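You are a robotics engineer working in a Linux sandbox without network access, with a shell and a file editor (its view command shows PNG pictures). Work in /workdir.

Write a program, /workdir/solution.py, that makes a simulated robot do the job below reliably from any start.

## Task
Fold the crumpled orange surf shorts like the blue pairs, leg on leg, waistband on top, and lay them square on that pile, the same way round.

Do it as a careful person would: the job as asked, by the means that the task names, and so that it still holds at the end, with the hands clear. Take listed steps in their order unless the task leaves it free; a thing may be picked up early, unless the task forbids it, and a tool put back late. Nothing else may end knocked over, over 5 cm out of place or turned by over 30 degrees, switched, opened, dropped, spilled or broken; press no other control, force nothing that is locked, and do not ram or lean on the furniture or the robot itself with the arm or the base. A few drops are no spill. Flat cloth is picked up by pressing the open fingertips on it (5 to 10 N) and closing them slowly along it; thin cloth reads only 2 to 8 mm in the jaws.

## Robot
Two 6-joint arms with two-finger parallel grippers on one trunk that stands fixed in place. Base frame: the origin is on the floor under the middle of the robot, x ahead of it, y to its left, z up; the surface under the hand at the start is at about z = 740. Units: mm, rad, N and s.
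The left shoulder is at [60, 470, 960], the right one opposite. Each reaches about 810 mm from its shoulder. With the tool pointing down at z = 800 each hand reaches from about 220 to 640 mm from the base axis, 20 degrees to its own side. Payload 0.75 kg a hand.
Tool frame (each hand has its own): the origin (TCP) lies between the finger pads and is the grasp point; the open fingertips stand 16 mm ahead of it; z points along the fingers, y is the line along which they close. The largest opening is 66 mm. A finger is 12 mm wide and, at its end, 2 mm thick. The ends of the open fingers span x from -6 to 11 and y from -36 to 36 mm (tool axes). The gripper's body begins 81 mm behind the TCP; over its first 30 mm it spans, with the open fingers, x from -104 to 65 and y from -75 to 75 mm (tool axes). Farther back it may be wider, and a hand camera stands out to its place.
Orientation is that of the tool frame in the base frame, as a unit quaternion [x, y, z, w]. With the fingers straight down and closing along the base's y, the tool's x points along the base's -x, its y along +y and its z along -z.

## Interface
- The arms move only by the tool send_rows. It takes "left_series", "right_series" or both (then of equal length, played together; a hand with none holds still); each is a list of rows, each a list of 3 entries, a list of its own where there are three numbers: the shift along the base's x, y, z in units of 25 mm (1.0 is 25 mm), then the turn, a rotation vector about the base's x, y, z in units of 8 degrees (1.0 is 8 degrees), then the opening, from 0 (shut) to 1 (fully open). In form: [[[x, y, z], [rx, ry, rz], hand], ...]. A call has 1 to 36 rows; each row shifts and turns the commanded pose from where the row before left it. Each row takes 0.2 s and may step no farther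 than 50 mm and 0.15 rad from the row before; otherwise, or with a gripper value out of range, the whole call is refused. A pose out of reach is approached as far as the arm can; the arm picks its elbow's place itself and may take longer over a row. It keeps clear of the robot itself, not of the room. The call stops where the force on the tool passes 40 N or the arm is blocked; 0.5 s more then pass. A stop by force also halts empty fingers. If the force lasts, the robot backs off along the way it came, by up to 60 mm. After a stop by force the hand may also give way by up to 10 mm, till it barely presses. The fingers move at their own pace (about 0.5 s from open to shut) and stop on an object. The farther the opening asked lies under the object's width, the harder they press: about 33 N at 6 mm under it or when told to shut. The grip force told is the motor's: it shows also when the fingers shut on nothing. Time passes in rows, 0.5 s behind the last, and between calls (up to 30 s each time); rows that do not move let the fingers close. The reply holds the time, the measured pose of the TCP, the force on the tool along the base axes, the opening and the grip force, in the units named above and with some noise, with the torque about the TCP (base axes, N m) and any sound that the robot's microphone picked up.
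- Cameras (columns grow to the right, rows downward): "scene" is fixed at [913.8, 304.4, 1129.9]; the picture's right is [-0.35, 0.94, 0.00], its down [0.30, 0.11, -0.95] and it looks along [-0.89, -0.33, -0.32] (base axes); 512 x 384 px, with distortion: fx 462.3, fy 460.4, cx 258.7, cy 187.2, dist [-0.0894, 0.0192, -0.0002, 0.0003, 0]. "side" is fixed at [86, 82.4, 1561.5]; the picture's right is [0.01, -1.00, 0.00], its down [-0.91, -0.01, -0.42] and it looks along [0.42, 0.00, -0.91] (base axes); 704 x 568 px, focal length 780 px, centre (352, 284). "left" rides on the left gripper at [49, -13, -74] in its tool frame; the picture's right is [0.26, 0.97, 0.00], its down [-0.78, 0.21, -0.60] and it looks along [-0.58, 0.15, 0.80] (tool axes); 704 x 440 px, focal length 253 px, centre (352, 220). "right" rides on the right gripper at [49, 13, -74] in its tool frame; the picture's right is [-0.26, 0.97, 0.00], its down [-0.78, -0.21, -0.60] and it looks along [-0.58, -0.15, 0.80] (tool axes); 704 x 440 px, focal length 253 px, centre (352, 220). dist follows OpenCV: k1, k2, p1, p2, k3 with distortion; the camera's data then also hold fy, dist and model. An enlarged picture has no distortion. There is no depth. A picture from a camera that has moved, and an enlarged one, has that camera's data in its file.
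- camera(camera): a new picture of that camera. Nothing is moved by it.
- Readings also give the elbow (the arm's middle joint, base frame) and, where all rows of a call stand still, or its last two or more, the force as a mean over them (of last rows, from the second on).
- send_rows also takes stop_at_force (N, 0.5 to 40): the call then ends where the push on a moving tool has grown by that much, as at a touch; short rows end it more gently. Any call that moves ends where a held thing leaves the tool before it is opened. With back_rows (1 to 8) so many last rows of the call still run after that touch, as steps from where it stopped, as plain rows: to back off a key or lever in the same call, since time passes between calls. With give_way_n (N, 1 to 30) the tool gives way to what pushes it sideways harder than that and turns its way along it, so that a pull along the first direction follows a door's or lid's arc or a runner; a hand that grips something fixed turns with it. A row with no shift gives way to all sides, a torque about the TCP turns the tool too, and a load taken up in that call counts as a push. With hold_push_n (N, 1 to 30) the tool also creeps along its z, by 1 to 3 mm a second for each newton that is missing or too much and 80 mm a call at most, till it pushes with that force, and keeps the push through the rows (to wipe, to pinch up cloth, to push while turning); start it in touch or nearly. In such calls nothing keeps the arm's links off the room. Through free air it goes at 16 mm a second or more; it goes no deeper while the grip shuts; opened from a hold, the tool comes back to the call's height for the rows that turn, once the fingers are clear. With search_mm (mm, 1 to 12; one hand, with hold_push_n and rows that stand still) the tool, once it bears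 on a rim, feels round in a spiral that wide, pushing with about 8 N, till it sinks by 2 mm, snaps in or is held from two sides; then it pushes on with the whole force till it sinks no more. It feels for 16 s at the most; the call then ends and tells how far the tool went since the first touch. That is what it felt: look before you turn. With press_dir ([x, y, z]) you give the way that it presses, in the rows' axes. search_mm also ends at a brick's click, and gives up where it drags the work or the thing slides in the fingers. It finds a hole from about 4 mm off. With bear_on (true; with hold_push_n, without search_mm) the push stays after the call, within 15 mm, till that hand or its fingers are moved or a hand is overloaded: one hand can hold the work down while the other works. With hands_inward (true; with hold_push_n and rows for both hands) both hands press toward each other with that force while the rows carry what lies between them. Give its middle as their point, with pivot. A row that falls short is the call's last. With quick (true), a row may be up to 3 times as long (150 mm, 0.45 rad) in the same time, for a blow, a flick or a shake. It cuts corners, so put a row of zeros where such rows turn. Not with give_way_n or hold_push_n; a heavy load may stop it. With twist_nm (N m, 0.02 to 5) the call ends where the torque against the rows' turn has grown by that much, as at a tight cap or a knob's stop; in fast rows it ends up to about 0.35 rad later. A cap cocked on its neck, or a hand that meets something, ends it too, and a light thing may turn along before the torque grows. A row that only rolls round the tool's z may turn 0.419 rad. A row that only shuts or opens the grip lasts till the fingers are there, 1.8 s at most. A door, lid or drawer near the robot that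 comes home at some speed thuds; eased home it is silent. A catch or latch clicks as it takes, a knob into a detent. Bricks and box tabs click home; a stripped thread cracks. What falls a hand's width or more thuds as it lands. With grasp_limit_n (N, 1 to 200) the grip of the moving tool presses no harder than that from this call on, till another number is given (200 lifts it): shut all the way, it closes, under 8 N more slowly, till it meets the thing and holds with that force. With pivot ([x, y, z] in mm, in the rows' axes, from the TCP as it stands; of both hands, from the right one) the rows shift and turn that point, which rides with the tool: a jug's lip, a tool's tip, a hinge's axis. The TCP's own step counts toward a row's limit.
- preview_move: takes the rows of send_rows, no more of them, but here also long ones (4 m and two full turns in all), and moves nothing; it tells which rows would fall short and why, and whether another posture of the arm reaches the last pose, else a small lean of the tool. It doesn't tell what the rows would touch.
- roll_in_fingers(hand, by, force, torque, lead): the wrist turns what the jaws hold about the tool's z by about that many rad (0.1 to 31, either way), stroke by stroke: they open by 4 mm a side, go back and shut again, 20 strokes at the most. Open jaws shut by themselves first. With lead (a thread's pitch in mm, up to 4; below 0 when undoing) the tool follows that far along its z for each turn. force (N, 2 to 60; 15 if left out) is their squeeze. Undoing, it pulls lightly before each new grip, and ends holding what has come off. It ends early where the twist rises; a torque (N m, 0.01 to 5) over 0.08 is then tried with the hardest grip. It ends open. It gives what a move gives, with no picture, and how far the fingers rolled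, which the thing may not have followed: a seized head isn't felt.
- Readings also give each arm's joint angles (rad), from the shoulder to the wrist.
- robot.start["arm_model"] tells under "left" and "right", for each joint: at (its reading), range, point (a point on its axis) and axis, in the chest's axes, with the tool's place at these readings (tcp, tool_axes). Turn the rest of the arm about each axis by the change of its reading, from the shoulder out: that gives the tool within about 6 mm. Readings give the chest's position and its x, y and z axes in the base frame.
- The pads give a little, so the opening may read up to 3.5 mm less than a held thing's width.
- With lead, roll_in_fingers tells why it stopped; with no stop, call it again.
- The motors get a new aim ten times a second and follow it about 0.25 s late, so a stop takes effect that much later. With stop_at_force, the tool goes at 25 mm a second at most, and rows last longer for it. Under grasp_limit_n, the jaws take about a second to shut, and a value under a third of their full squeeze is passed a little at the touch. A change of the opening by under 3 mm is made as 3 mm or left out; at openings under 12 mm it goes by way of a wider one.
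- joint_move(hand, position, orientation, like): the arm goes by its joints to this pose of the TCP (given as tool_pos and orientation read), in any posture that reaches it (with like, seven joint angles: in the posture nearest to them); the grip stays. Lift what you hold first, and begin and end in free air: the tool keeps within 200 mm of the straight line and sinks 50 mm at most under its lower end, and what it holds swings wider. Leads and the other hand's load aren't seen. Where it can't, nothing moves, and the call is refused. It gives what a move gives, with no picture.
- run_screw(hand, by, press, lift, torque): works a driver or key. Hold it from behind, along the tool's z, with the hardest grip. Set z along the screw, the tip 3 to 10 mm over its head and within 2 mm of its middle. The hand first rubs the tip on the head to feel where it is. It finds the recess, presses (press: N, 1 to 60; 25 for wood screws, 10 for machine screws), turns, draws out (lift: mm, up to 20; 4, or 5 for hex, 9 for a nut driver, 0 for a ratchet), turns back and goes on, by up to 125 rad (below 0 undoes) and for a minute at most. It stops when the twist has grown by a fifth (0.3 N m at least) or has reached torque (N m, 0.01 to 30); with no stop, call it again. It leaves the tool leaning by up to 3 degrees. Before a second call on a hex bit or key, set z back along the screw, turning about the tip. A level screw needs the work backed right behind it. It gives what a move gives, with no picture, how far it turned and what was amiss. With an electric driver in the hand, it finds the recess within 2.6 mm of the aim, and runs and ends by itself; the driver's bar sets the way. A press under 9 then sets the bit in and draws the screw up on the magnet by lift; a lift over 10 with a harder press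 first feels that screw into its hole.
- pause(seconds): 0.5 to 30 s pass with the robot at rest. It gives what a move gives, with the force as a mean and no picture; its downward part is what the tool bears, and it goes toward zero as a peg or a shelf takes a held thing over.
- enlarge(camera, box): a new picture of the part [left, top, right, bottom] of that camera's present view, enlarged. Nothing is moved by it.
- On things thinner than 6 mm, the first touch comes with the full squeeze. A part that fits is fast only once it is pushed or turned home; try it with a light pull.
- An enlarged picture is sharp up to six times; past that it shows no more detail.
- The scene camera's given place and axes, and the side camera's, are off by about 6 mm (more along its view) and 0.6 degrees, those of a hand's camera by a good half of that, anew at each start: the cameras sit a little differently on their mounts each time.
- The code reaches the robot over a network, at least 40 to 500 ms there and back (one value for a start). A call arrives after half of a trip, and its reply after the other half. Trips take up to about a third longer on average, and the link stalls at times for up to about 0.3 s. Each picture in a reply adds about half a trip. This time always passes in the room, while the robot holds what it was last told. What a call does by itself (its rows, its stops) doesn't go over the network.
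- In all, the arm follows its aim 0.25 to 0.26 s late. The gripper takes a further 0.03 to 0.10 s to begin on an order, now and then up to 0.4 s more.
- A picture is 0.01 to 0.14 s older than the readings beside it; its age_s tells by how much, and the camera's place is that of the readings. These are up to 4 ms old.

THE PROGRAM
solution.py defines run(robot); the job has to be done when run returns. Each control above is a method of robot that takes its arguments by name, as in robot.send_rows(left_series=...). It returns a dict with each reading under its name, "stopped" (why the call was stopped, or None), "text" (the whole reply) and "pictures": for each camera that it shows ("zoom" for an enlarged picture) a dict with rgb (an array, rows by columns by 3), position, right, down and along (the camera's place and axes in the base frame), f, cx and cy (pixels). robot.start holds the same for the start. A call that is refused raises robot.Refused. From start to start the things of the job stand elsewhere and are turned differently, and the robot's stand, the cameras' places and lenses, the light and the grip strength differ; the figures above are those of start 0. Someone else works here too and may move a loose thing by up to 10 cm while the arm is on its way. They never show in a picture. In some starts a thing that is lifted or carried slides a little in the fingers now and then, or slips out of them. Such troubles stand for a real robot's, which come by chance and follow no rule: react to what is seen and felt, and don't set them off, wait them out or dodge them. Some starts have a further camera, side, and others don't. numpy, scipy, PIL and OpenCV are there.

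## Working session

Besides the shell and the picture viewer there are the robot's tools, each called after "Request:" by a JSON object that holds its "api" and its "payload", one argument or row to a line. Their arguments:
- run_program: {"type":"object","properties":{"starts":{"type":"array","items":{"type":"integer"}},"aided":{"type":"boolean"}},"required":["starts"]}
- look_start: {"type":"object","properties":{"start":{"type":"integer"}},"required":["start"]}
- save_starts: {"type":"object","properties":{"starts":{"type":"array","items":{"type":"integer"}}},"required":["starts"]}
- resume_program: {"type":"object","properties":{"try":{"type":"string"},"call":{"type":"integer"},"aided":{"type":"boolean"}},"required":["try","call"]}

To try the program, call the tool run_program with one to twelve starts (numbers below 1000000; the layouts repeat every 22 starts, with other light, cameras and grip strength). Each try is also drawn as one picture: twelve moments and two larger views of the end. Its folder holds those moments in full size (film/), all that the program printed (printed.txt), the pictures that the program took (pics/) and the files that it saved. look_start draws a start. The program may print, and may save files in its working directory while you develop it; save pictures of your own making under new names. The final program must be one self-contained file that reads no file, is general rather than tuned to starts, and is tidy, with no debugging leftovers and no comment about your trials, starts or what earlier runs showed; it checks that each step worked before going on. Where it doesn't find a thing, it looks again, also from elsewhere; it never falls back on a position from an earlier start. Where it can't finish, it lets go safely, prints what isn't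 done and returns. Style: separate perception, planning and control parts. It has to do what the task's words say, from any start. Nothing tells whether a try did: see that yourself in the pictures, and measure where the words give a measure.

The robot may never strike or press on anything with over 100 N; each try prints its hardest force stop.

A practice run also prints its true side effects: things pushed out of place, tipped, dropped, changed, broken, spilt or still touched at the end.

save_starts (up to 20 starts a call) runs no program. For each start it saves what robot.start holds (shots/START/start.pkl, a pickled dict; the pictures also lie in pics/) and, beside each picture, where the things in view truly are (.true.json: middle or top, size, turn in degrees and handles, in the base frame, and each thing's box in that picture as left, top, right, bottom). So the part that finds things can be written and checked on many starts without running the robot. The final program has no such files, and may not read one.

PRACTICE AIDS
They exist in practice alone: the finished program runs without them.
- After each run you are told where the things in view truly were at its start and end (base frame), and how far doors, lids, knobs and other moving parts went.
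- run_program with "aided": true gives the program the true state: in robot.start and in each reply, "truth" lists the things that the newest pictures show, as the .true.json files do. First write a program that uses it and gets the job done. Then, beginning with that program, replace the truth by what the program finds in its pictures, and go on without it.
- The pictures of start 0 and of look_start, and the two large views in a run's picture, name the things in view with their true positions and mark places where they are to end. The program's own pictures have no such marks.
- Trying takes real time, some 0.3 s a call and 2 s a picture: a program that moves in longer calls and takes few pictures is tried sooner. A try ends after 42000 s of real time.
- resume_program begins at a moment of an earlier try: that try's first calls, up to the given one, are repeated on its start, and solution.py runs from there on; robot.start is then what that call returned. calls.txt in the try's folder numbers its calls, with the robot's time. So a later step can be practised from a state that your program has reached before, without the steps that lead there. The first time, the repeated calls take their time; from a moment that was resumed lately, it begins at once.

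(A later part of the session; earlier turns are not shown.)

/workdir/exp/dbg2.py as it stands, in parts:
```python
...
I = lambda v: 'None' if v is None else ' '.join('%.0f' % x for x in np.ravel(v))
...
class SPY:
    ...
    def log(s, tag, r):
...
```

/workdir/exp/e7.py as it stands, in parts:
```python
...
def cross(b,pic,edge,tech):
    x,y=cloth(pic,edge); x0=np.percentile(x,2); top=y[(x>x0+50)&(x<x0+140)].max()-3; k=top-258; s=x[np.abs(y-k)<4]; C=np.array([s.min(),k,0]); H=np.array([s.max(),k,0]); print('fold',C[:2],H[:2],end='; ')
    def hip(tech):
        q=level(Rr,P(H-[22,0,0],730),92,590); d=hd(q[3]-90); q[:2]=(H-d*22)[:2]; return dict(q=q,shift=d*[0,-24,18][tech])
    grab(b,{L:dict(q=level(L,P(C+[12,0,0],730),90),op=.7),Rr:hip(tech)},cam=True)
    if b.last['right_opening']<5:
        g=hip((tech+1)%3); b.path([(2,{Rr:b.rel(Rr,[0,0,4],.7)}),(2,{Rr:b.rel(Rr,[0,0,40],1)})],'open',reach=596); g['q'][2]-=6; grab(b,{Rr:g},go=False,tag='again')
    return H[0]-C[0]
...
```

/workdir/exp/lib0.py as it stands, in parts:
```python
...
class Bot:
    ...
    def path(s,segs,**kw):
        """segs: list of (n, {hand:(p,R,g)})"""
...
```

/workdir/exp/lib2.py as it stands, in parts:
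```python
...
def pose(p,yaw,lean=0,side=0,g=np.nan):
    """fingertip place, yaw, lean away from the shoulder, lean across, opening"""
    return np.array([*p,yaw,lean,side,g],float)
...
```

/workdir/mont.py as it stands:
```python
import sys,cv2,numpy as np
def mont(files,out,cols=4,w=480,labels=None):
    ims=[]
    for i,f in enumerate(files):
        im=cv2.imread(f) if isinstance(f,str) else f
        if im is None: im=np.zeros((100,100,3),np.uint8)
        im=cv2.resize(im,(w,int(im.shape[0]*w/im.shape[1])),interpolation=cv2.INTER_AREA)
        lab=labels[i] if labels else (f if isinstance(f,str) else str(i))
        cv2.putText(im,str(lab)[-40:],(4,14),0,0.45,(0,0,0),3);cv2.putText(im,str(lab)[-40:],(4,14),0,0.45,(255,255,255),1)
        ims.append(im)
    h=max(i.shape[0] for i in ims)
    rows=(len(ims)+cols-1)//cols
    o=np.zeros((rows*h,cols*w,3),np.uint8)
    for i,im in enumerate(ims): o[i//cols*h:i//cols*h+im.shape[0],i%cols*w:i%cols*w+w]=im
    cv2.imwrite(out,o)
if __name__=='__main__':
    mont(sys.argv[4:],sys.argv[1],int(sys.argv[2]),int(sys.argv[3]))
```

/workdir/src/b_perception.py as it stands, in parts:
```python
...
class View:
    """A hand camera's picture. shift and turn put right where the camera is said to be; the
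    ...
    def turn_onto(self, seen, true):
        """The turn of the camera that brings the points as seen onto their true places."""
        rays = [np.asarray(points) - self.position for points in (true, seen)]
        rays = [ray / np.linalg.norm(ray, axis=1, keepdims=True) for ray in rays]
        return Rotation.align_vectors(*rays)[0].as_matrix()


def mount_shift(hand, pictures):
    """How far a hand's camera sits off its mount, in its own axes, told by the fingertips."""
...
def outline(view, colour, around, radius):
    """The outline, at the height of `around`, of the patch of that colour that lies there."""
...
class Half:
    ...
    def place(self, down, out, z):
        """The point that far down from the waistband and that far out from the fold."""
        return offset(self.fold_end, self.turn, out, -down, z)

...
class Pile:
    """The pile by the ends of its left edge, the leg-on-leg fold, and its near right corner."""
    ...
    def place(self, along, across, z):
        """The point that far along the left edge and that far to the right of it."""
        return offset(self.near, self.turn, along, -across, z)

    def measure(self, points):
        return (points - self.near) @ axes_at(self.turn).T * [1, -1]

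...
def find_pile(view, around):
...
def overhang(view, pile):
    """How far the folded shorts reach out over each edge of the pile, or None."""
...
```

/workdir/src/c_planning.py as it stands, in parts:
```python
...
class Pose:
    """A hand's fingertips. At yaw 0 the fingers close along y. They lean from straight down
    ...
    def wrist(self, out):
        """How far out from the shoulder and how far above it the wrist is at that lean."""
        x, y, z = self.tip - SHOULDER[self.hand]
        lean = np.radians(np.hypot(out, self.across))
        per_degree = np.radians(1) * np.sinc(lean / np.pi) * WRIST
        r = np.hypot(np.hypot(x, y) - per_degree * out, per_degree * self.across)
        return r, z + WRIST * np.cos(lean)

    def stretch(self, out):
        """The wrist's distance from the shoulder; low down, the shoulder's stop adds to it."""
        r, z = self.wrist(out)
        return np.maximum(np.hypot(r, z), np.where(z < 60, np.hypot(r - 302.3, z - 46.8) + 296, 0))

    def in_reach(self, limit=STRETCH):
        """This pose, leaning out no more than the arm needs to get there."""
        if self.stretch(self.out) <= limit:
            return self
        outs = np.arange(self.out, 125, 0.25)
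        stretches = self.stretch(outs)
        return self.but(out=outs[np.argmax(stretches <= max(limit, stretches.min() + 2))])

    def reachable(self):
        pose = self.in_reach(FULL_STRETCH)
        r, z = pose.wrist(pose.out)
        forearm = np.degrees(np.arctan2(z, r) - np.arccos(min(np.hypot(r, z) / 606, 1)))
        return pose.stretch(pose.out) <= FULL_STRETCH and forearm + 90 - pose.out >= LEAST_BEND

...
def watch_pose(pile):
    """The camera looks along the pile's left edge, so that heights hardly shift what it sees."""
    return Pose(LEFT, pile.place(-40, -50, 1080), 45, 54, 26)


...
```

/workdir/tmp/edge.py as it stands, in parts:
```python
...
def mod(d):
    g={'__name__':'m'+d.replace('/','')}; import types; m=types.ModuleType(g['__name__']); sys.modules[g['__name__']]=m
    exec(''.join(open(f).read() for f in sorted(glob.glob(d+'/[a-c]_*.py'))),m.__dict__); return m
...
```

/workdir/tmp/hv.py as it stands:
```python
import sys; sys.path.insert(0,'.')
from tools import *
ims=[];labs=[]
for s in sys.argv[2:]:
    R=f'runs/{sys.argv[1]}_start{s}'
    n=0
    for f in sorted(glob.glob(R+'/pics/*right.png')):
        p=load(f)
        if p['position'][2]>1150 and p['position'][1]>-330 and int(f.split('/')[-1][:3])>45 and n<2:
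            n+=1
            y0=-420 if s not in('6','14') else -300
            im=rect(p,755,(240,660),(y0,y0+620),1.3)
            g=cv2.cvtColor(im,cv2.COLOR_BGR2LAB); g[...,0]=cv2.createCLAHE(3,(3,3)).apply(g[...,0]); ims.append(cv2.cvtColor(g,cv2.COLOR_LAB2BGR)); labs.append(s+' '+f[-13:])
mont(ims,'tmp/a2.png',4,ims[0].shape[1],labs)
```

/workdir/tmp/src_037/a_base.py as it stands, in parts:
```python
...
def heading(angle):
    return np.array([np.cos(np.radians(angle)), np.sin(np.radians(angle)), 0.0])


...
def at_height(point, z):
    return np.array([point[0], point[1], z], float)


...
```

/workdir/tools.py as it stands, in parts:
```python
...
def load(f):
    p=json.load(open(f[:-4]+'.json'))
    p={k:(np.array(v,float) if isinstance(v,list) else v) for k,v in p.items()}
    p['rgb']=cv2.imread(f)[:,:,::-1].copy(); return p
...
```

```bash
cd /workdir && cat > tmp/fit4.py <<'E'
import sys; sys.path.insert(0,'.'); sys.path.insert(0,'tmp')
from tools import *
from edge import mod
from scipy.optimize import least_squares
M=mod('src'); D=pickle.load(open('tmp/tow2.pkl','rb')); S=[]
def F(t): t=np.radians(t); return np.array([[np.cos(t),-np.sin(t)],[np.sin(t),np.cos(t)]])
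for R,d in D.items():
    if R.endswith('037_start6'): continue
    pile=M.Pile(**d['pile']); st=[]
    for r in d['rows']:
        q=pile.measure(r['q']); n=pile.measure(r['neck']); g=pile.measure(r['g'])
        # K: the box corner for which K->N is square to K->grip
        sc=[abs(np.linalg.norm(k-n)-262)+abs(np.linalg.norm(k-g)-212)+1000*(np.cross(n-k,g-k)<0) for k in q]; k=q[np.argmin(sc)]
        st.append((k,-np.degrees(np.arctan2(*(n-k)[::-1])),g,min(sc)))
    print(R[5:],'C',pile.measure(d['C']),'first',st[0][0],'t %.0f'%st[0][1],'grip',F(st[0][1])@(st[0][2]-st[0][0]),'sc %.0f'%st[0][3],'| second',st[1][0],'t %.0f'%st[1][1],F(st[1][1])@(st[1][2]-st[1][0]))
    for i,(a,b) in enumerate(zip(st,st[1:])):
        if a[3]<60 and b[3]<60 and np.linalg.norm(b[2]-a[2])>15: S.append((R,i,a,b))
rows=[]
for R,i,a,b in S:
    t=(a[1]+b[1])/2; u=F(t)@(b[2]-a[2]); c=lambda s,p:s[0]+np.array(p)@F(s[1]); l=np.linalg.norm(u)
    rows.append((np.degrees(np.arctan2(u[1],-u[0])),l,*(F(t)@(c(b,(130,0))-c(a,(130,0)))/l),np.radians(b[1]-a[1])*220/l,i,R[5:]))
for r in sorted(rows): print('phi %4.0f len %4.0f  mid-edge %5.2f %5.2f  rot %5.2f'%r[:5],*r[5:])
E
python tmp/fit4.py 2>&1 | grep -v Warn
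```

```text
  sc=[abs(np.linalg.norm(k-n)-262)+abs(np.linalg.norm(k-g)-212)+1000*(np.cross(n-k,g-k)<0) for k in q]; k=q[np.argmin(sc)]
037_start1 C [ 75.9 -18.1] first [48.7  2.9] t 51 grip [ 17.5 191.7] sc 25 | second [41.2 86.8] t 42 [ 19.9 202.1]
037_start15 C [ 77.4 -18.7] first [40.8 -1.2] t 53 grip [ 10.3 207.6] sc 5 | second [41.5 73.8] t 41 [  4.9 211.5]
037_start19 C [ 68.9 -32.9] first [ 44.1 -21.2] t 51 grip [  1.7 206.2] sc 11 | second [49.2 87.9] t 50 [ -2.2 211.2]
037_start4 C [ 66.2 -16.4] first [36.8 -5.3] t 41 grip [ 48.8 199.7] sc 28 | second [34.3 83.7] t 37 [ 43.2 203.9]
037_start7 C [ 81.6 -14.6] first [44.7  2.8] t 51 grip [ 16.  212.4] sc 7 | second [34.5 69.7] t 38 [  5.4 217.5]
037_start9 C [ 71.1 -31.5] first [ 35.2 -26.3] t 46 grip [ 19.5 223.3] sc 26 | second [37.7 61.7] t 38 [ 15.1 230.1]
038_start1 C [ 78.1 -15.3] first [ 41.9 -10.2] t 44 grip [ 33.7 213. ] sc 10 | second [34.5 69.7] t 36 [ 26.4 220.1]
038_start11 C [ 67.2 -18.9] first [23.9 -7.5] t 50 grip [ 22.  205.1] sc 13 | second [37.2 86.7] t 47 [ 16.8 208.7]
038_start13 C [ 78.1 -20.6] first [ 57.3 -33. ] t 39 grip [ 30.2 215.5] sc 27 | second [47.7 59.9] t 31 [ 28.2 222.5]
038_start14 C [ 80.4 -18.5] first [ 53.1 -20. ] t 41 grip [ 32.6 201.7] sc 11 | second [54.6 67. ] t 34 [ 23.6 211.5]
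038_start15 C [ 79.2 -15.8] first [31.9 -6.4] t 44 grip [ 42.7 213.8] sc 11 | second [34.7 62.7] t 32 [ 36.  221.2]
038_start19 C [ 71.5 -33.3] first [ 40.2 -25.3] t 44 grip [ 17.1 213.1] sc 13 | second [51.6 65. ] t 45 [  9.4 218.7]
038_start21 C [ 89.8 -23.6] first [ 56.1 -21. ] t 40 grip [ 33.6 218.1] sc 9 | second [59.1 39.1] t 24 [ 22.4 230.8]
038_start3 C [ 69.3 -29.9] first [ 28.4 -37.5] t 44 grip [ 23.6 212.8] sc 13 | second [55.7 60. ] t 46 [ 15.5 224. ]
038_start6 C [ 54.9 -25.2] first [ 19.4 -36.6] t 38 grip [ 46.7 209.8] sc 4 | second [44.7 60.8] t 42 [ 44.2 217.8]
038_start7 C [ 81.5 -15.5] first [36.8 -3.3] t 48 grip [ 34.3 205.8] sc 11 | second [46.7 62.9] t 32 [ 25.2 214.7]
038_start9 C [ 72.7 -32.5] first [ 33.2 -23.4] t 46 grip [ 27.1 196.9] sc 17 | second [46.6 68.9] t 46 [ 19.4 210.8]
phi  -46 len   21  mid-edge -0.03 -0.14  rot -0.39 7 037_start19
phi  -40 len   16  mid-edge -0.07 -0.10  rot -0.47 6 038_start9
phi  -38 len   22  mid-edge  0.02 -0.05  rot -0.85 4 037_start1
phi  -38 len   22  mid-edge  0.08 -0.02  rot -0.86 5 037_start19
phi  -37 len   25  mid-edge  0.01 -0.00  rot -0.97 4 037_start19
phi  -36 len   47  mid-edge  0.04 -0.01  rot -0.85 2 037_start19
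phi  -36 len   18  mid-edge  0.10 -0.09  rot -0.14 7 037_start15
phi  -36 len   25  mid-edge -0.05 -0.12  rot -0.81 3 038_start11
phi  -36 len   40  mid-edge  0.00 -0.10  rot -0.68 2 037_start7
phi  -36 len   52  mid-edge  0.07 -0.01  rot -0.85 2 038_start3
phi  -36 len   42  mid-edge  0.02  0.01  rot -0.98 2 037_start1
phi  -35 len   47  mid-edge  0.01 -0.03  rot -0.90 2 038_start11
phi  -35 len   26  mid-edge  0.04 -0.07  rot -0.97 3 038_start6
phi  -35 len   29  mid-edge  0.06  0.07  rot -0.89 4 038_start19
phi  -34 len   49  mid-edge -0.00 -0.10  rot -0.79 2 038_start9
phi  -33 len   73  mid-edge  0.12 -0.08  rot -1.05 2 038_start14
phi  -33 len   40  mid-edge -0.03  0.03  rot -0.83 4 037_start7
phi  -33 len   49  mid-edge  0.05  0.11  rot -0.89 2 038_start19
phi  -33 len   42  mid-edge  0.00 -0.02  rot -0.73 2 037_start9
phi  -33 len   50  mid-edge  0.02  0.06  rot -0.97 2 038_start6
phi  -32 len   42  mid-edge  0.07  0.01  rot -0.89 2 038_start13
phi  -32 len   28  mid-edge -0.06  0.06  rot -0.88 5 038_start11
phi  -32 len   33  mid-edge -0.04  0.02  rot -0.70 7 037_start7
phi  -32 len   25  mid-edge  0.03  0.02  rot -0.84 4 037_start9
phi  -31 len  104  mid-edge  0.13 -0.02  rot -0.91 2 038_start21
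phi  -31 len   25  mid-edge  0.05  0.11  rot -1.05 3 038_start19
phi  -31 len   42  mid-edge -0.00  0.00  rot -0.94 2 037_start4
phi  -31 len   42  mid-edge  0.02 -0.10  rot -0.99 3 037_start4
phi  -30 len   43  mid-edge -0.02  0.07  rot -0.87 3 037_start15
phi  -30 len   29  mid-edge  0.17  0.02  rot -1.00 4 038_start3
phi  -30 len   42  mid-edge  0.20 -0.10  rot -0.98 2 037_start15
phi  -29 len   72  mid-edge  0.08 -0.00  rot -0.91 3 038_start14
phi  -29 len   76  mid-edge  0.15  0.02  rot -0.94 1 038_start21
phi  -28 len   25  mid-edge -0.07  0.05  rot -0.94 3 038_start9
phi  -28 len   41  mid-edge  0.04  0.02  rot -0.87 2 038_start1
phi  -28 len   48  mid-edge  0.08 -0.07  rot -1.03 3 038_start13
phi  -28 len   78  mid-edge  0.09  0.04  rot -1.07 1 038_start14
phi  -28 len   27  mid-edge  0.08 -0.11  rot -1.01 4 038_start6
phi  -28 len   25  mid-edge -0.05  0.14  rot -0.96 3 037_start19
phi  -28 len   23  mid-edge  0.07  0.06  rot -0.99 4 037_start15
phi  -28 len   43  mid-edge  0.03  0.02  rot -0.94 3 038_start1
phi  -27 len   41  mid-edge  0.09  0.00  rot -0.99 2 038_start7
phi  -26 len   42  mid-edge  0.05  0.04  rot -0.95 2 038_start15
phi  -26 len   24  mid-edge  0.00 -0.01  rot -1.06 3 037_start1
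phi  -26 len   26  mid-edge -0.08  0.08  rot -0.93 4 038_start9
phi  -26 len   35  mid-edge -0.12 -0.06  rot -0.91 4 038_start11
phi  -24 len   74  mid-edge  0.08  0.03  rot -1.00 1 038_start13
phi  -23 len   87  mid-edge -0.05  0.23  rot -0.99 1 037_start19
phi  -23 len   43  mid-edge  0.04  0.02  rot -0.99 3 038_start15
phi  -22 len   22  mid-edge -0.03  0.19  rot -0.97 3 037_start9
phi  -22 len   46  mid-edge  0.02  0.08  rot -0.99 3 038_start7
phi  -19 len   88  mid-edge -0.13  0.15  rot -0.84 1 038_start11
phi  -17 len   82  mid-edge -0.09  0.17  rot -0.98 1 037_start1
phi  -17 len   84  mid-edge -0.05  0.23  rot -0.90 1 037_start9
phi  -17 len   79  mid-edge -0.07  0.22  rot -0.96 1 037_start15
phi  -15 len   94  mid-edge -0.13  0.25  rot -0.94 1 038_start9
phi  -15 len   26  mid-edge -0.02  0.21  rot -1.15 3 038_start3
phi  -14 len   74  mid-edge -0.10  0.22  rot -0.89 1 037_start7
phi  -14 len   78  mid-edge -0.07  0.17  rot -0.92 1 038_start1
phi  -14 len   78  mid-edge -0.07  0.23  rot -1.00 1 037_start4
phi  -13 len   78  mid-edge  0.03  0.21  rot -1.05 1 038_start7
phi  -12 len   87  mid-edge -0.08  0.36  rot -0.94 1 038_start19
phi  -10 len   76  mid-edge -0.03  0.22  rot -0.98 1 038_start15
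phi   -9 len   94  mid-edge -0.05  0.38  rot -0.99 1 038_start3
phi   -3 len   95  mid-edge -0.09  0.37  rot -0.94 1 038_start6
phi   23 len  124  mid-edge -0.43  0.57  rot -0.41 0 037_start7
phi   29 len  118  mid-edge -0.46  0.67  rot -0.39 0 037_start15
phi   35 len  114  mid-edge -0.58  0.63  rot -0.29 0 037_start1
phi   36 len  125  mid-edge -0.24  0.70  rot -0.48 0 038_start21
phi   36 len  116  mid-edge -0.49  0.65  rot -0.27 0 038_start1
phi   36 len  126  mid-edge -0.28  0.74  rot -0.48 0 038_start7
phi   37 len  119  mid-edge -0.34  0.71  rot -0.41 0 038_start15
phi   39 len  121  mid-edge -0.48  0.71  rot -0.26 0 037_start9
phi   41 len  125  mid-edge -0.49  0.72  rot -0.25 0 038_start13
phi   42 len  117  mid-edge -0.69  0.63  rot -0.02 0 037_start19
phi   44 len  121  mid-edge -0.43  0.72  rot -0.24 0 038_start14
phi   44 len  109  mid-edge -0.53  0.71  rot -0.15 0 037_start4
phi   44 len  111  mid-edge -0.56  0.72  rot -0.12 0 038_start11
phi   52 len   98  mid-edge -0.56  0.72  rot  0.02 0 038_start19
phi   54 len  109  mid-edge -0.52  0.68  rot -0.00 0 038_start9
phi   63 len  111  mid-edge -0.44  0.76  rot  0.06 0 038_start3
phi   71 len  101  mid-edge -0.43  0.82  rot  0.14 0 038_start6
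phi   81 len   29  mid-edge -0.91  0.46  rot  0.41 3 038_start21
phi   89 len   19  mid-edge -0.74  0.62  rot  0.56 4 038_start13
phi  124 len   37  mid-edge -0.48  0.36  rot  0.73 4 038_start14
phi  128 len   18  mid-edge -0.14  0.31  rot  0.43 6 037_start19
phi  129 len   42  mid-edge -0.45  0.37  rot  0.74 4 038_start21
phi  132 len   23  mid-edge -0.37  0.35  rot  0.78 5 038_start14
phi  139 len   24  mid-edge -0.32  0.38  rot  0.83 6 038_start14
phi  139 len   31  mid-edge -0.25  0.27  rot  0.42 6 038_start11
phi  146 len   29  mid-edge -0.46  0.30  rot  0.47 6 037_start15
```

```bash
cd /workdir && python - <<'E'
import json
L=[json.loads(l) for l in open('runs/038_start1/log.jsonl')]
for t in L[0]['truth']:
    if 'shorts' in t['name'] or 'pile' in t['name']: print(json.dumps(t)[:900]); print()
E
python hv.py 038 4 0 3 6 7 9 11 13 15 19 2>&1 | tail -3; cat hv.py
```

```text
{"name": "orange surf shorts", "centre": [471.0, 75.0, 767.0], "corners": [[314.0, 80.0, 754.0], [550.0, -101.0, 745.0], [611.0, -16.0, 742.0], [496.0, 224.0, 760.0]], "top_z": 825.0, "own_corners": [[508.0, 32.0, 741.0], [521.0, 155.0, 741.0], [516.0, 98.0, 753.0], [558.0, 61.0, 741.0]], "lies_open": 0.24, "neck": [516.0, 210.0, 773.0]}

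    mont(ims,'tmp/a2.png',int(sys.argv[2]),ims[0].shape[1],labs)
                                           ~~~^^^
IndexError: list index out of range
"""hv.py RUN cols n starts: wide views of the half"""
import sys
from tools import *
ims=[];labs=[]
for s in sys.argv[4:]:
    R=f'runs/{sys.argv[1]}_start{s}'
    n=0; y0=None
    for f in sorted(glob.glob(R+'/pics/*right.png')):
        p=load(f)
        if p['position'][2]>1150 and p['position'][1]>-230 and int(f.split('/')[-1][:3])>45 and n<int(sys.argv[3]):
            n+=1
            if y0 is None: y0=int(p['position'][1])-270; x0=int(p['position'][0])+95
            im=rect(p,755,(x0,x0+420),(y0,y0+620),1.35)
            g=cv2.cvtColor(im,cv2.COLOR_BGR2LAB); g[...,0]=cv2.createCLAHE(3,(3,3)).apply(g[...,0]); ims.append(cv2.cvtColor(g,cv2.COLOR_LAB2BGR)); labs.append(s+' '+f[-13:-10])
mont(ims,'tmp/a2.png',int(sys.argv[2]),ims[0].shape[1],labs)
```

View /workdir/tmp/a2.png

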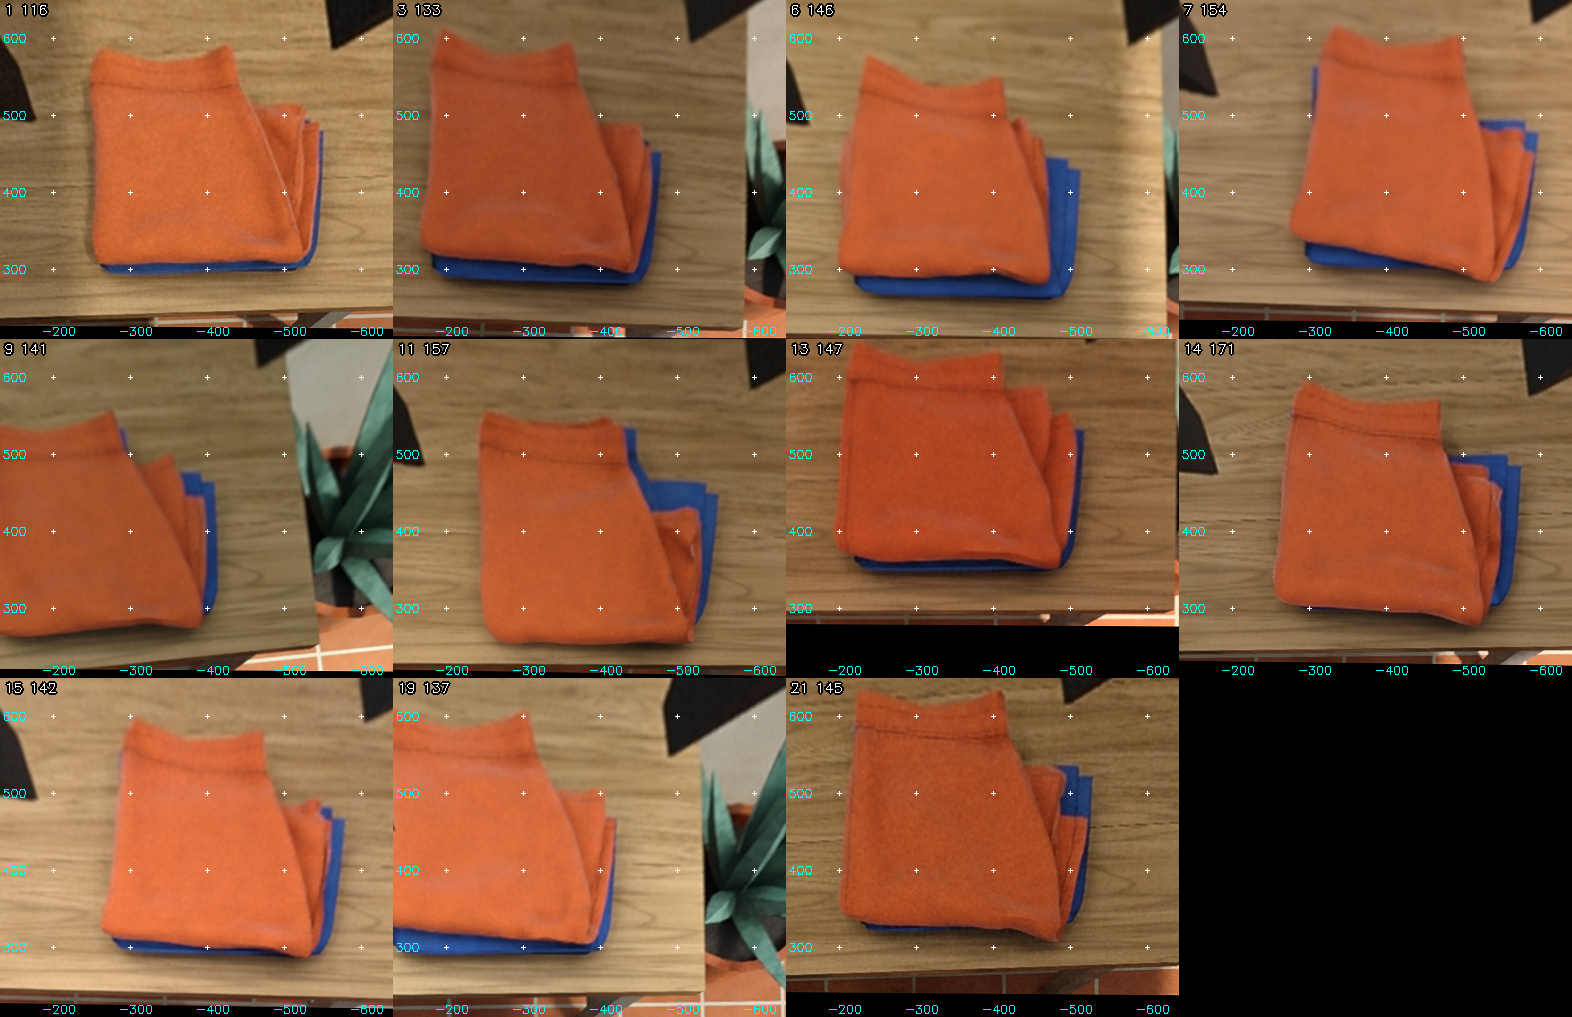

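```bash
cd /workdir && python - <<'E'
import json
L=[json.loads(l) for l in open('runs/038_start1/log.jsonl')]
for t in L[0]['truth']:
    if 'blue' in t['name']: print(json.dumps(t)[:900]); print()
E
python hv.py 038 3 1 1 3 6 7 9 11 13 15 19 2>&1 | tail -3; grep -h " half" runs/038_start{1,3,6,7,9,11,13,15,19}/printed.txt | cut -c1-150
```

```text
 half t73 turn -3 x 296 gap 485 W 10 193 O 470 300 side 473 | err N -28 10 W 0 11 O 467 264 , 451 261 dW 14 top 788; 9:-0.77/19; 9:-0.96/26; 6:-0.70/2
 half t85 turn -3 x 290 gap 388 W 1 188 O 468 298 side 480 | err N -9 10 W 7 8 O 472 269 , 465 261 dW 16 top 799; 8:-0.83/18; 9:-1.07/25; 6:-0.79/23; 
 half t105 turn -5 x 277 gap 502 W -3 187 O 460 293 side 475 | err N -26 11 W -6 28 O 464 249 , 485 225 dW 9 top 788; 8:-0.77/17; 9:-1.04/24; 6:-0.78/
 half t88 turn -4 x 294 gap 477 W 19 187 O 459 292 side 452 | err N -25 18 W -1 7 O 446 241 , 455 239 dW 16 top 785; wipe z 730; 
 half t105 turn -4 x 302 gap 473 W 26 185 O 456 291 side 444 | err N -26 19 W -2 7 O 441 235 , 450 231 dW 10 top 785; wipe z 730; 
 half t122 turn -4 x 307 gap 466 W 26 184 O 453 288 side 440 | err N -25 20 W -2 8 O 437 229 , 445 226 dW 11 top 785; 8:-0.67/16; 9:-0.89/24; 6:-0.62/
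 half t105 turn -4 x 290 gap 388 W -2 185 O 462 294 side 477 | err N -8 15 W 3 15 O 457 271 , 459 239 dW 21 top 805; 8:-0.53/14; 9:-0.95/22; 6:-0.83/2
 half t80 turn -4 x 313 gap 472 W 11 186 O 449 286 side 450 | err N -16 -4 W 14 41 O 453 246 , 431 267 dW 93 top 781; wipe z 730; PILE MOVED 78 1 -3; 
 half t96 turn -5 x 319 gap 468 W 10 185 O 458 292 side 461 | err N -14 -5 W 14 40 O 448 249 , 428 272 dW 91 top 782; wipe z 730; 
 half t112 turn -5 x 323 gap 463 W 12 185 O 454 289 side 454 | err N -14 -4 W 15 39 O 445 244 , 431 270 dW 90 top 782; 8:-0.74/17; 9:-0.91/24; 6:-0.75
 half t108 turn -5 x 350 gap 384 W -9 193 O 479 305 side 500 | err N -16 18 W 7 21 O 476 277 , 470 257 dW 9 top 811; 8:-0.62/17; 9:-0.85/25; 6:-0.61/2
 half t74 turn -5 x 303 gap 484 W 19 191 O 461 294 side 453 | err N -22 18 W 2 7 O 455 243 , 460 233 dW 16 top 784; wipe z 730; 
 half t89 turn -6 x 314 gap 478 W 22 188 O 454 289 side 444 | err N -22 19 W 0 11 O 449 235 , 452 226 dW 14 top 784; wipe z 730; 
 half t105 turn -6 x 318 gap 472 W 22 187 O 450 287 side 440 | err N -23 20 W -1 12 O 444 231 , 448 222 dW 16 top 785; 8:-0.65/15; 9:-0.86/24; 6:-0.58
 half t90 turn -3 x 289 gap 391 W 0 187 O 471 300 side 484 | err N -8 10 W 6 6 O 455 271 , 476 257 dW 12 top 800; 8:-0.68/17; 9:-1.01/23; 6:-0.86/20; 
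```

View /workdir/tmp/a2.png

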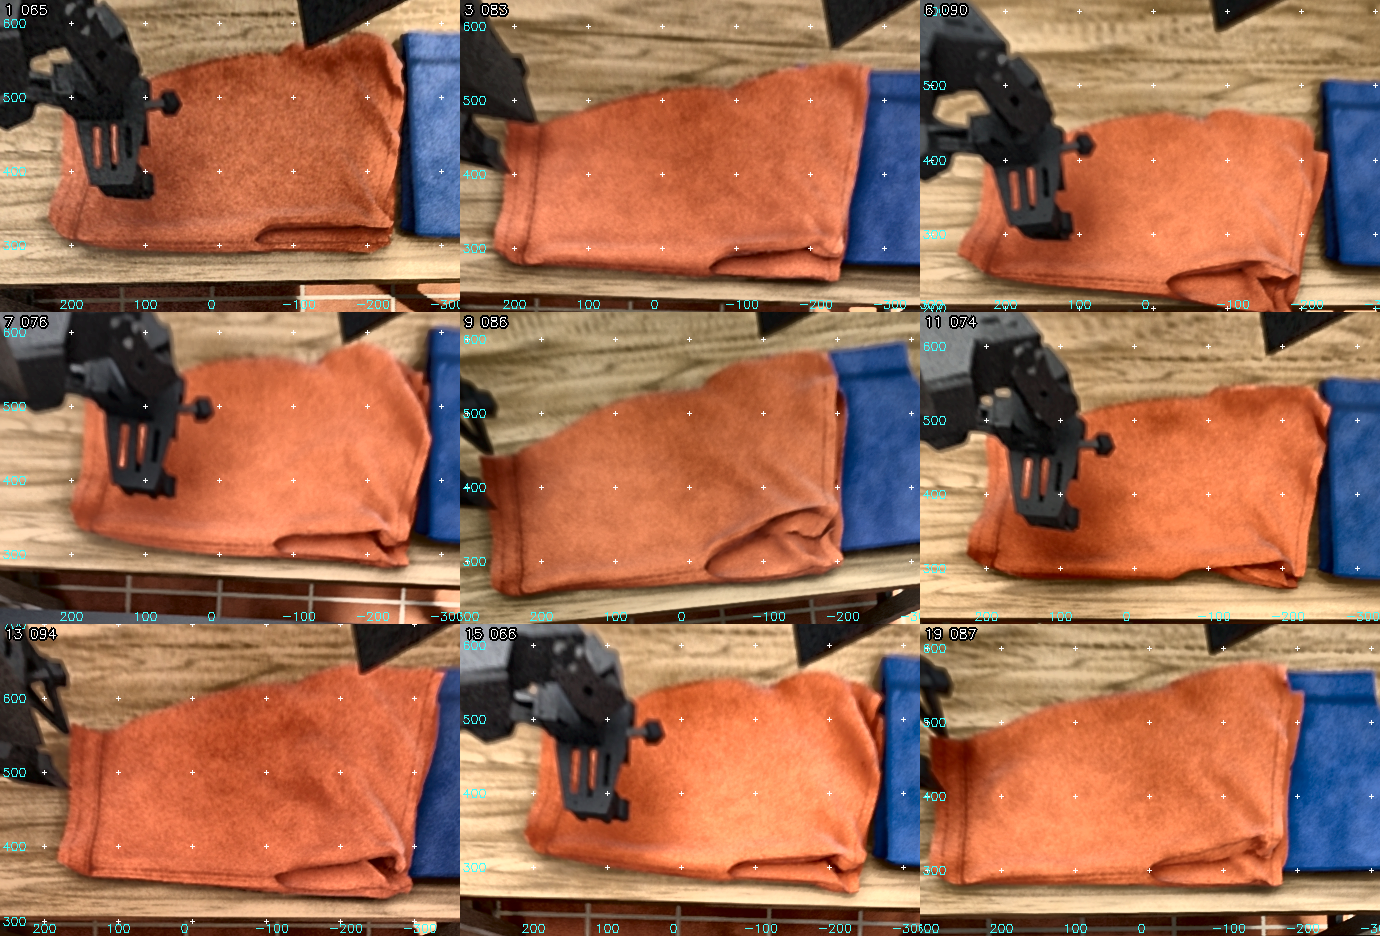

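```bash
cd /workdir && cp -r src tmp/src_038 && cat > tmp/wp.py <<'E'
import sys; sys.path.insert(0,'.'); sys.path.insert(0,'tmp')
from tools import *
from edge import mod
import itertools
M=mod('src')
F=[f for s in (1,7,9,13) for f in sorted(glob.glob(f'runs/038_start{s}/pics/*left.png'))[::6]]
mx=np.percentile([cv2.imread(f).max(2) for f in F],85,axis=0); mask=(mx<95).astype(np.uint8); mask=cv2.morphologyEx(mask,cv2.MORPH_OPEN,np.ones((5,5)))
cv2.fillPoly(mask,[np.array([(436,187),(704,330),(704,440),(400,440)]),np.array([(270,146),(0,146),(0,440),(90,440)])],1)
mask[0]=mask[-1]=1; mask[:,0]=mask[:,-1]=1
dist=cv2.distanceTransform(1-mask,cv2.DIST_L2,3); cv2.imwrite('tmp/a1.png',mask*255)
R=np.array([[0.26,0.97,0],[-0.78,0.21,-0.60],[-0.58,0.15,0.80]]); P=np.array([49,-13,-74.])
pts=[(40,-25,785),(20,-30,785),(60,-20,785),(45,70,785),(0,0,765),(278,0,770),(0,90,785),(220,-200,770),(190,-200,770),(260,-170,770),(230,-110,770),(270,-50,780),(300,20,790),(0,130,770)]
def score(pose,pile):
    A=pose.axes; pos=pose.tip-16*A[:,2]+A@P; ax=R@A.T
    l=(np.array([pile.place(*p) for p in pts])-pos)@ax.T; uv=np.array([352,220])+253*l[:,:2]/l[:,2:]
    uv=np.clip(uv,0,[703,439]).astype(int); return dist[uv[:,1],uv[:,0]],pile.measure(pos),uv
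piles=[M.Pile(np.array([x,y,764.]),np.array([x+278,y,770.]),np.zeros(3)) for x,y in ((297,-254),(347,-204),(297,-154))]
for pile in piles: print(*score(M.watch_pose(pile).in_reach(594),pile)[:2],M.watch_pose(pile).stretch(54),M.watch_pose(pile).reachable())
best=[]
for yaw,out,ac,al,lf in itertools.product(range(0,91,15),range(42,75,4),range(10,51,4),(-60,-40,0,40),(-50,-70)):
    sc=[]
    for pile in piles:
        p=M.Pose('left',pile.place(al,lf,1080),yaw,out,ac)
        if p.stretch(out)>590 or not p.reachable(): sc=[-1]; break
        sc.append(score(p,pile)[0].min())
    best.append((min(sc),yaw,out,ac,al,lf))
for b in sorted(best)[::-1][:25]: print(b)
E
python tmp/wp.py
```

```text
[35.6 44.8 28.3 90.1 79.4 45.8 75.4  0.   0.  17.2 15.3 40.1 61.1 49.7] [-122.8  -69.8] 586.2883531359815 True
[ 59.8  68.5  50.7  85.  106.8  41.6  48.7   0.    0.    9.6   8.1  32.2  58.5  18.1] [-126.7  -62.7] 558.1159113576031 True
[47.5 56.1 38.9 96.5 93.1 42.4 62.1  0.   0.  13.4 11.5 35.3 59.5 34.4] [-124.9  -66.3] 501.0029146016019 True
(np.float32(22.035202), 60, 46, 10, -60, -70)
(np.float32(20.055), 45, 46, 18, -60, -70)
(np.float32(19.1), 60, 50, 34, -60, -70)
(np.float32(19.1), 60, 50, 30, -40, -70)
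(np.float32(16.2701), 60, 46, 14, -60, -70)
(np.float32(16.0173), 75, 50, 42, -40, -70)
(np.float32(15.28), 75, 62, 10, -60, -50)
(np.float32(14.648), 75, 58, 10, -60, -50)
(np.float32(13.7843), 60, 54, 30, -40, -70)
(np.float32(13.693), 75, 58, 10, -60, -70)
(np.float32(13.37), 75, 62, 10, -60, -70)
(np.float32(13.2787), 75, 50, 46, -60, -70)
(np.float32(12.8293), 45, 46, 14, -60, -70)
(np.float32(12.5765), 45, 46, 10, -60, -70)
(np.float32(12.415), 75, 54, 14, -60, -50)
(np.float32(12.415), 75, 50, 46, -40, -70)
(np.float32(12.3237), 60, 50, 26, -40, -70)
(np.float32(11.4951), 60, 54, 34, -60, -70)
(np.float32(11.46), 75, 50, 50, -60, -70)
(np.float32(11.3336), 75, 54, 38, 0, -70)
(np.float32(10.9544), 60, 50, 30, -60, -70)
(np.float32(10.505), 60, 54, 22, 0, -70)
(np.float32(10.505), 45, 46, 22, -60, -70)
(np.float32(9.9643), 75, 46, 22, -60, -70)
(np.float32(9.5851), 60, 46, 18, -60, -70)
```

```bash
cd /workdir && cat >> tmp/wp.py <<'E'
print()
for yaw,out,ac,al,lf in ((60,50,30,-40,-70),(60,46,10,-60,-70),(60,50,34,-60,-70),(62,51,30,-45,-65),(66,52,30,-45,-60)):
    for pile in piles:
        p=M.Pose('left',pile.place(al,lf,1080),yaw,out,ac); d,c,uv=score(p,pile); r,z=p.wrist(out); fa=np.degrees(np.arctan2(z,r)-np.arccos(min(np.hypot(r,z)/606,1)))
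        print(d.round(),c,'%.0f bend %.0f'%(p.stretch(out),fa+90-out),uv[[4,5,7]].ravel())
E
python tmp/wp.py | tail -16; cat dry5.py
```

```text
[28. 34. 24. 92. 66. 73. 76. 40. 28. 55. 48. 68. 85. 51.] [-118.  -80.] 583 bend 48 [514 155 365 175 382 273]
[51. 58. 46. 80. 91. 70. 51. 31. 19. 46. 37. 61. 87. 20.] [-121.7  -72.3] 555 bend 41 [531 136 375 158 394 257]
[40. 46. 35. 92. 78. 71. 64. 35. 23. 50. 43. 63. 88. 35.] [-120.  -76.] 499 bend 33 [523 146 370 167 388 265]
[ 47.  35.  57.  75.  26.  40.  79. 105.  93.  90.  84.  52.  22.  94.] [-109.1  -90.1] 588 bend 57 [413 177 284 200 310 296]
[37. 25. 49. 76. 24. 44. 85. 96. 84. 94. 88. 57. 28. 80.] [-114.9  -85.5] 560 bend 50 [425 167 296 189 322 285]
[ 41.  30.  53.  73.  22.  42.  81. 100.  89.  92.  86.  54.  25.  88.] [-111.9  -88. ] 505 bend 42 [419 173 290 195 316 291]
[26. 31. 22. 88. 62. 70. 80. 39. 28. 54. 46. 65. 86. 53.] [-141.1  -79.3] 579 bend 46 [510 157 368 175 383 271]
[49. 54. 45. 82. 89. 67. 53. 30. 19. 45. 35. 59. 83. 23.] [-144.4  -71.3] 550 bend 39 [528 137 379 157 395 254]
[38. 41. 32. 95. 74. 68. 68. 34. 24. 49. 42. 61. 85. 40.] [-142.8  -75.5] 494 bend 32 [518 148 373 167 389 263]
[14. 18. 10. 75. 48. 75. 94. 46. 35. 61. 53. 70. 84. 69.] [-121.8  -77.1] 583 bend 46 [504 170 360 182 374 281]
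[35. 40. 31. 96. 72. 71. 71. 37. 26. 52. 44. 63. 87. 42.] [-125.7  -69.4] 555 bend 40 [522 152 371 166 386 265]
[24. 29. 21. 88. 59. 72. 83. 42. 31. 56. 49. 67. 87. 56.] [-123.9  -73.3] 498 bend 32 [513 162 366 174 380 273]
[ 0.  0.  0. 58. 28. 78. 92. 58. 47. 72. 62. 76. 81. 89.] [-119.7  -74. ] 584 bend 45 [495 187 354 188 361 287]
[18. 20. 14. 83. 51. 73. 92. 48. 36. 61. 52. 69. 87. 66.] [-123.8  -66.2] 556 bend 39 [514 171 366 173 374 272]
[  7.  10.   4.  70.  38.  75. 103.  52.  41.  66.  56.  73.  83.  78.] [-121.8  -70.2] 499 bend 31 [504 180 360 181 368 280]
"""dry run of solution.py against a kinematic stub that draws flat outlines"""
import sys,pickle,json,numpy as np,os,importlib.util,cv2,time
from scipy.spatial.transform import Rotation as Rot
sys.path.insert(0,'/workdir/exp'); import lib2
AX=np.array([[0.2565,0.9666,0.0],[-0.775,0.2062,-0.5974],[-0.5776,0.1525,0.8021]])
HEAP=[(455,264,768),(442,266,765),(415,270,768),(385,222,750),(330,175,745),(355,140,745),(305,135,750),(290,103,752),(300,88,750),(290,72,752),(300,60,750),(385,-10,760),(470,0,750),(572,-22,745),(604,78,742),(500,200,750)]
PILE=[(-139,158),(139,158),(139,-27),(61,-60),(61,-158),(-139,-110)]
class Stub:
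    class Refused(Exception): pass
    def __init__(s,i):
        s.start=pickle.load(open(f'/workdir/shots/{i}/start.pkl','rb')); T=s.start['truth']=[t for c in ('side','scene','right') for t in json.load(open(f'/workdir/shots/{i}/pics/000_{c}.true.json'))['things']]; s.s=dict(s.start); s.s.pop('arm_model')
        s.t=[t for t in T if t['name'].startswith('orange')][0]; f,a=lib2.heap_frame(s.t); s.cloth=np.array([[*f(x,y),z] for x,y,z in HEAP])
        b=[t for t in T if 'blue' in t['name'] and t['centre'][2]>758] or [dict(name='blue',centre=[436,-410,764],yaw=-89)]; T+=b; s.pile=np.array([[x+b[0]['centre'][0],y+b[0]['centre'][1],768] for x,y in PILE]); s.k=0
        s.fing={h:(np.asarray(s.start['pictures'][h]['rgb']).max(2)<70)&(np.arange(440)[:,None]>135) for h in('left','right')}; s.n=0
    def send_rows(s,**k):
        s.s=dict(s.s); n=0; s.n+=1; was=s.s['left_opening']
        for h in('left','right'):
            J=[]
            for r in k.get(h+'_series',[]):
                m=3 if k.get('quick') else 1
                assert np.linalg.norm(r[0])*25<=50*m and np.radians(np.linalg.norm(r[1])*8)<=.15*m and 0<=r[2]<=1
                p=np.array(s.s[h+'_tool_pos'])+np.array(r[0])*25; s.s[h+'_tool_pos']=p.tolist(); R=Rot.from_rotvec(np.radians(r[1])*8)*Rot.from_quat(s.s[h+'_orientation'])
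                s.s[h+'_orientation']=R.as_quat().tolist(); s.s[h+'_opening']=max(5.6,r[2]*66); w,j=lib2.joints(h,p,R.as_matrix()); J.append([w,*j])
            n=max(n,len(J)); J=np.array(J)
            if len(J) and (J[:,0].max()>598.5 or np.abs(np.diff(J[:,1],prepend=J[0,1])).max()>(45 if k.get('quick') else 25) or J[:,2].max()>120 or J[:,2].min()<8 or np.abs(J[:,3]).max()>165): print('\n  PLAN',s.n,h,'reach %.0f'%J[:,0].max(),'q4',J[:,1].round(),'q5',J[:,2].min().round(),J[:,2].max().round(),'q6',J[:,3].min().round(),J[:,3].max().round())
        assert n<=36
        if was<6 and s.s["left_opening"]>6:
            s.k+=1; x,y,_=s.s['left_tool_pos']
            if s.k==1: y-=45; s.cloth=np.array([(x-25,y,750),(x+160,y,750),(x+235,y-230,750),(x+265,y-455,750),(x-25,y-430,750)]); s.t=dict(s.t,own_corners=[[0,0,0]]*4,neck=[x,y,750]); s.pulled=False
            else: s.cloth=s.pile*[1,1,0]+[-15,20,782]; c=s.cloth.tolist(); s.t=dict(s.t,corners=c[:4],own_corners=[c[4],c[4],c[2],c[2]],neck=c[1])
        if s.k==0 and len(k.get('left_series',[]))>12 and 'right_series' not in k and not k.get('quick') and s.s['left_opening']>60: s.cloth=s.cloth+np.sum([r[0] for r in k['left_series']],0)*[25,25,0]
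        if s.k==1 and not s.pulled and len(k.get('left_series',[]))>10 and 'right_series' not in k and not k.get('quick'): s.cloth=s.cloth+np.sum([r[0] for r in k['left_series']],0)*[25,25,0]; s.pulled=True
        s.s['time']=round(s.s['time']+n*.2+.7,1); return s.s
    def enlarge(s,**k): return {}
    def camera(s,camera):
        s.s['time']+=.3
        if camera not in('left','right'): return dict(truth=[s.t])
        R=Rot.from_quat(s.s[camera+'_orientation']).as_matrix(); m=np.array([1,1 if camera=='left' else -1,1]); A=AX*m*np.array([[m[1]],[1],[1]])@R.T; c=np.array(s.s[camera+'_tool_pos'])+R@(np.array([48.8,-12.8,-73.6])*m)
        im=np.full((440,704,3),(165,125,85),np.uint8)
        for V,col in((s.pile,(40,80,170)),(s.cloth,(200,85,40))):
            X=np.concatenate([np.linspace(a,b,30) for a,b in zip(V,np.roll(V,-1,0))]); d=(X-c)@A.T; u=d[:,:2]/np.maximum(d[:,2:],5)*252.9+[351.5,219.5]; cv2.fillPoly(im,[np.round(u).astype(np.int32)],col)
        im[s.fing[camera]]=30
        if os.environ.get('SAVE'): cv2.imwrite(f'dry_{s.n}_{camera}.png',im[:,:,::-1])
        return dict(truth=[s.t],pictures={camera:dict(rgb=im,position=c,right=A[0],down=A[1],along=A[2],f=252.9,cx=352,cy=220)})
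sp=importlib.util.spec_from_file_location('sol','/workdir/solution.py'); m=importlib.util.module_from_spec(sp); sys.modules['sol']=m; sp.loader.exec_module(m)
os.chdir('/workdir/tmp')
m.find_band_corner=lambda v,g,t,r:g
def feel(s,p): s.move((3,p)); s.move((3,p.moved([0,0,-25]))); return 740
m.Arms.feel_table=feel
m.find_packet_end=lambda v,g,t,p:g
for i in sys.argv[1:]:
    print('\n== start',i); t=time.process_time(); m.run(Stub(int(i))); print('cpu %.1f'%(time.process_time()-t))
```

```bash
cd /workdir && cat > tmp/ov.py <<'E'
import sys; sys.path.insert(0,'.'); sys.path.insert(0,'tmp')
from tools import *
from edge import mod
M=mod('src'); I=lambda v:' '.join('%4.0f'%x for x in np.ravel(v)); ims=[];labs=[]
for R in sorted(sum([glob.glob(g) for g in sys.argv[1:]],[])):
    if ' over ' not in open(R+'/printed.txt').read(): continue
    L=[json.loads(l) for l in open(R+'/log.jsonl')]
    b=[x for d in L for x in d.get('truth',[]) if 'blue' in x['name'] and x['centre'][2]>758][0]
    c=np.array(b['centre'],float); t=b['yaw']+90; n=c-139*M.heading(t)+158.5*M.heading(t+90); pile=M.Pile(n,M.at_height(n+278*M.heading(t),770),n+280*M.heading(t-90))
    A=sorted(glob.glob(R+'/pics/*right.png')); pos=lambda f:np.array(json.load(open(f[:-4]+'.json'))['position'])
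    F=[f for f in A if np.linalg.norm(pos(f)-pos(A[-1]))<25]
    m=M.mount_shift('right',[load(A[1]),load(A[0])]); f0=[f for f in F if int(f[-13:-10])<40][-1]
    v=M.View(load(f0),m,edge=n[0]-42); s=M.find_pile(v,pile.place(139,120,0)); turn=v.turn_onto([s.near,s.far],[pile.near,pile.far])
    v=M.View(load(f0),m,turn,n[0]-42); q=pile.measure(M.outline(v,M.blue,pile.place(130,140,768),100))
    v2=M.View(load(A[-1]),m,turn,n[0]-42); o=M.overhang(v2,pile); r=pile.measure(M.outline(v2,M.orange,pile.place(130,140,787),100))
    t=[x for d in L for x in d.get('truth',[]) if x['name'].startswith('orange')][-1]; T=pile.measure(np.array(t['corners']+t['own_corners']+[t['neck']]))
    print(R[5:].ljust(12),'blue',I([q[:,0].min(),q[:,0].max(),q[:,1].min(),q[:,1].max()]),'dpos',I(pos(A[-1])-pos(f0)),'| over',I(list(o.values())),'true',I([-T[:,0].min(),T[:,0].max()-278,-T[:,1].min(),T[:,1].max()-317]))
    im=np.full((360,380,3),255,np.uint8); P=lambda p:np.c_[p[:,1]+30,320-p[:,0]].astype(np.int32)
    cv2.polylines(im,[P(q)],True,(255,0,0),1); cv2.polylines(im,[P(r)],True,(0,100,255),1); cv2.rectangle(im,(30,42),(347,320),(180,180,180),1)
    for p in P(T): cv2.circle(im,tuple(map(int,p)),3,(0,0,0),-1)
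    ims.append(im); labs.append(R[9:])
mont(ims,'tmp/a1.png',4,380,labs)
E
python tmp/ov.py 'runs/038_start*'
```

```text
038_start1   blue    3  280   -0  307 dpos    1    3   -3 | over   -7    5    4  -20 true   -3    0   -3  -17
038_start11  blue    4  276   -0  305 dpos   -1   -2    2 | over   30  -19    8  -29 true   27  -10  -12  -29
038_start13  blue    3  276   -0  304 dpos    5    2   -3 | over   -7   -6   19  -26 true    2   -7   16  -36
038_start14  blue    1  278   -0  307 dpos    1    3    2 | over   20   -6   13  -38 true   29    3   16  -36
038_start15  blue    4  271    1  304 dpos   -2   -1    2 | over    5    2    9  -33 true    8   16    7  -42Traceback (most recent call last):
  File "/workdir/tmp/ov.py", line 12, in <module>
    m=M.mount_shift('right',[load(A[1]),load(A[0])]); f0=[f for f in F if int(f[-13:-10])<40][-1]
                                                         ~~~~~~~~~~~~~~~~~~~~~~~~~~~~~~~~~~~~^^^^
IndexError: list index out of range
```

View /workdir/tmp/a1.png

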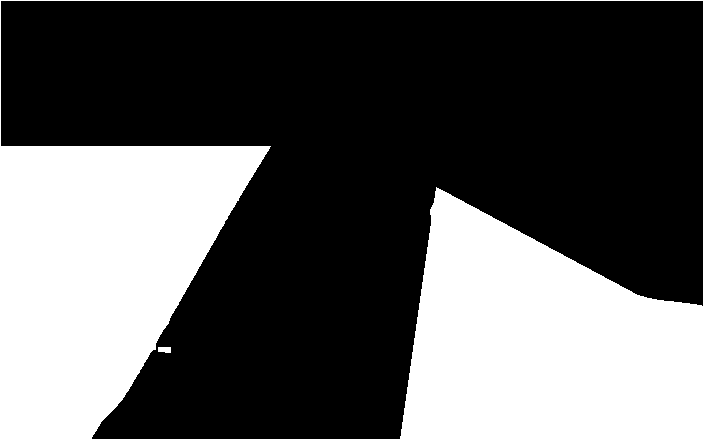

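```bash
cd /workdir && sed -i 's/F=\[f for f in A if np.linalg.norm(pos(f)-pos(A\[-1\]))<25\]/F=[f for f in A if pos(f)[2]>1150]/' tmp/ov.py && python tmp/ov.py 'runs/038_start*' && python - <<'E'
import json,glob
for f in sorted(glob.glob('/workdir/shots/1/pics/*.true.json')):
    for t in json.load(open(f))['things']:
        if 'blue' in t['name']: print(f[-20:],json.dumps(t)[:500])
E
```

```text
038_start1   blue    3  280   -0  307 dpos    1    3   -3 | over   -7    5    4  -20 true   -3    0   -3  -17
038_start11  blue    4  276   -0  305 dpos   -1   -2    2 | over   30  -19    8  -29 true   27  -10  -12  -29
038_start13  blue    3  276   -0  304 dpos    5    2   -3 | over   -7   -6   19  -26 true    2   -7   16  -36
038_start14  blue    1  278   -0  307 dpos    1    3    2 | over   20   -6   13  -38 true   29    3   16  -36
038_start15  blue    4  271    1  304 dpos   -2   -1    2 | over    5    2    9  -33 true    8   16    7  -42
038_start19  blue    4  289   -0  312 dpos   -1   -9  -31 | over  -21   30    2  -13 true   -7   17   -6  -28
038_start21  blue    1  280   -0  306 dpos    6    4    3 | over   10   -1   11  -17 true   23    8   19  -34
038_start3   blue    4  281   -0  307 dpos   -3   -1   -2 | over  -16   23   11  -26 true  -10   23    8  -27
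038_start6   blue    4  280   -1  306 dpos    1    2    3 | over  -20   21   16  -56 true  -13   17   10  -65
038_start7   blue    0  270    1  304 dpos    4    6    5 | over   19   14   17  -22 true   17   21   14  -20
038_start9   blue   -1  296   -0  323 dpos   -1   -2    6 | over   12   10    7  -16 true   18   -8    7  -41
```

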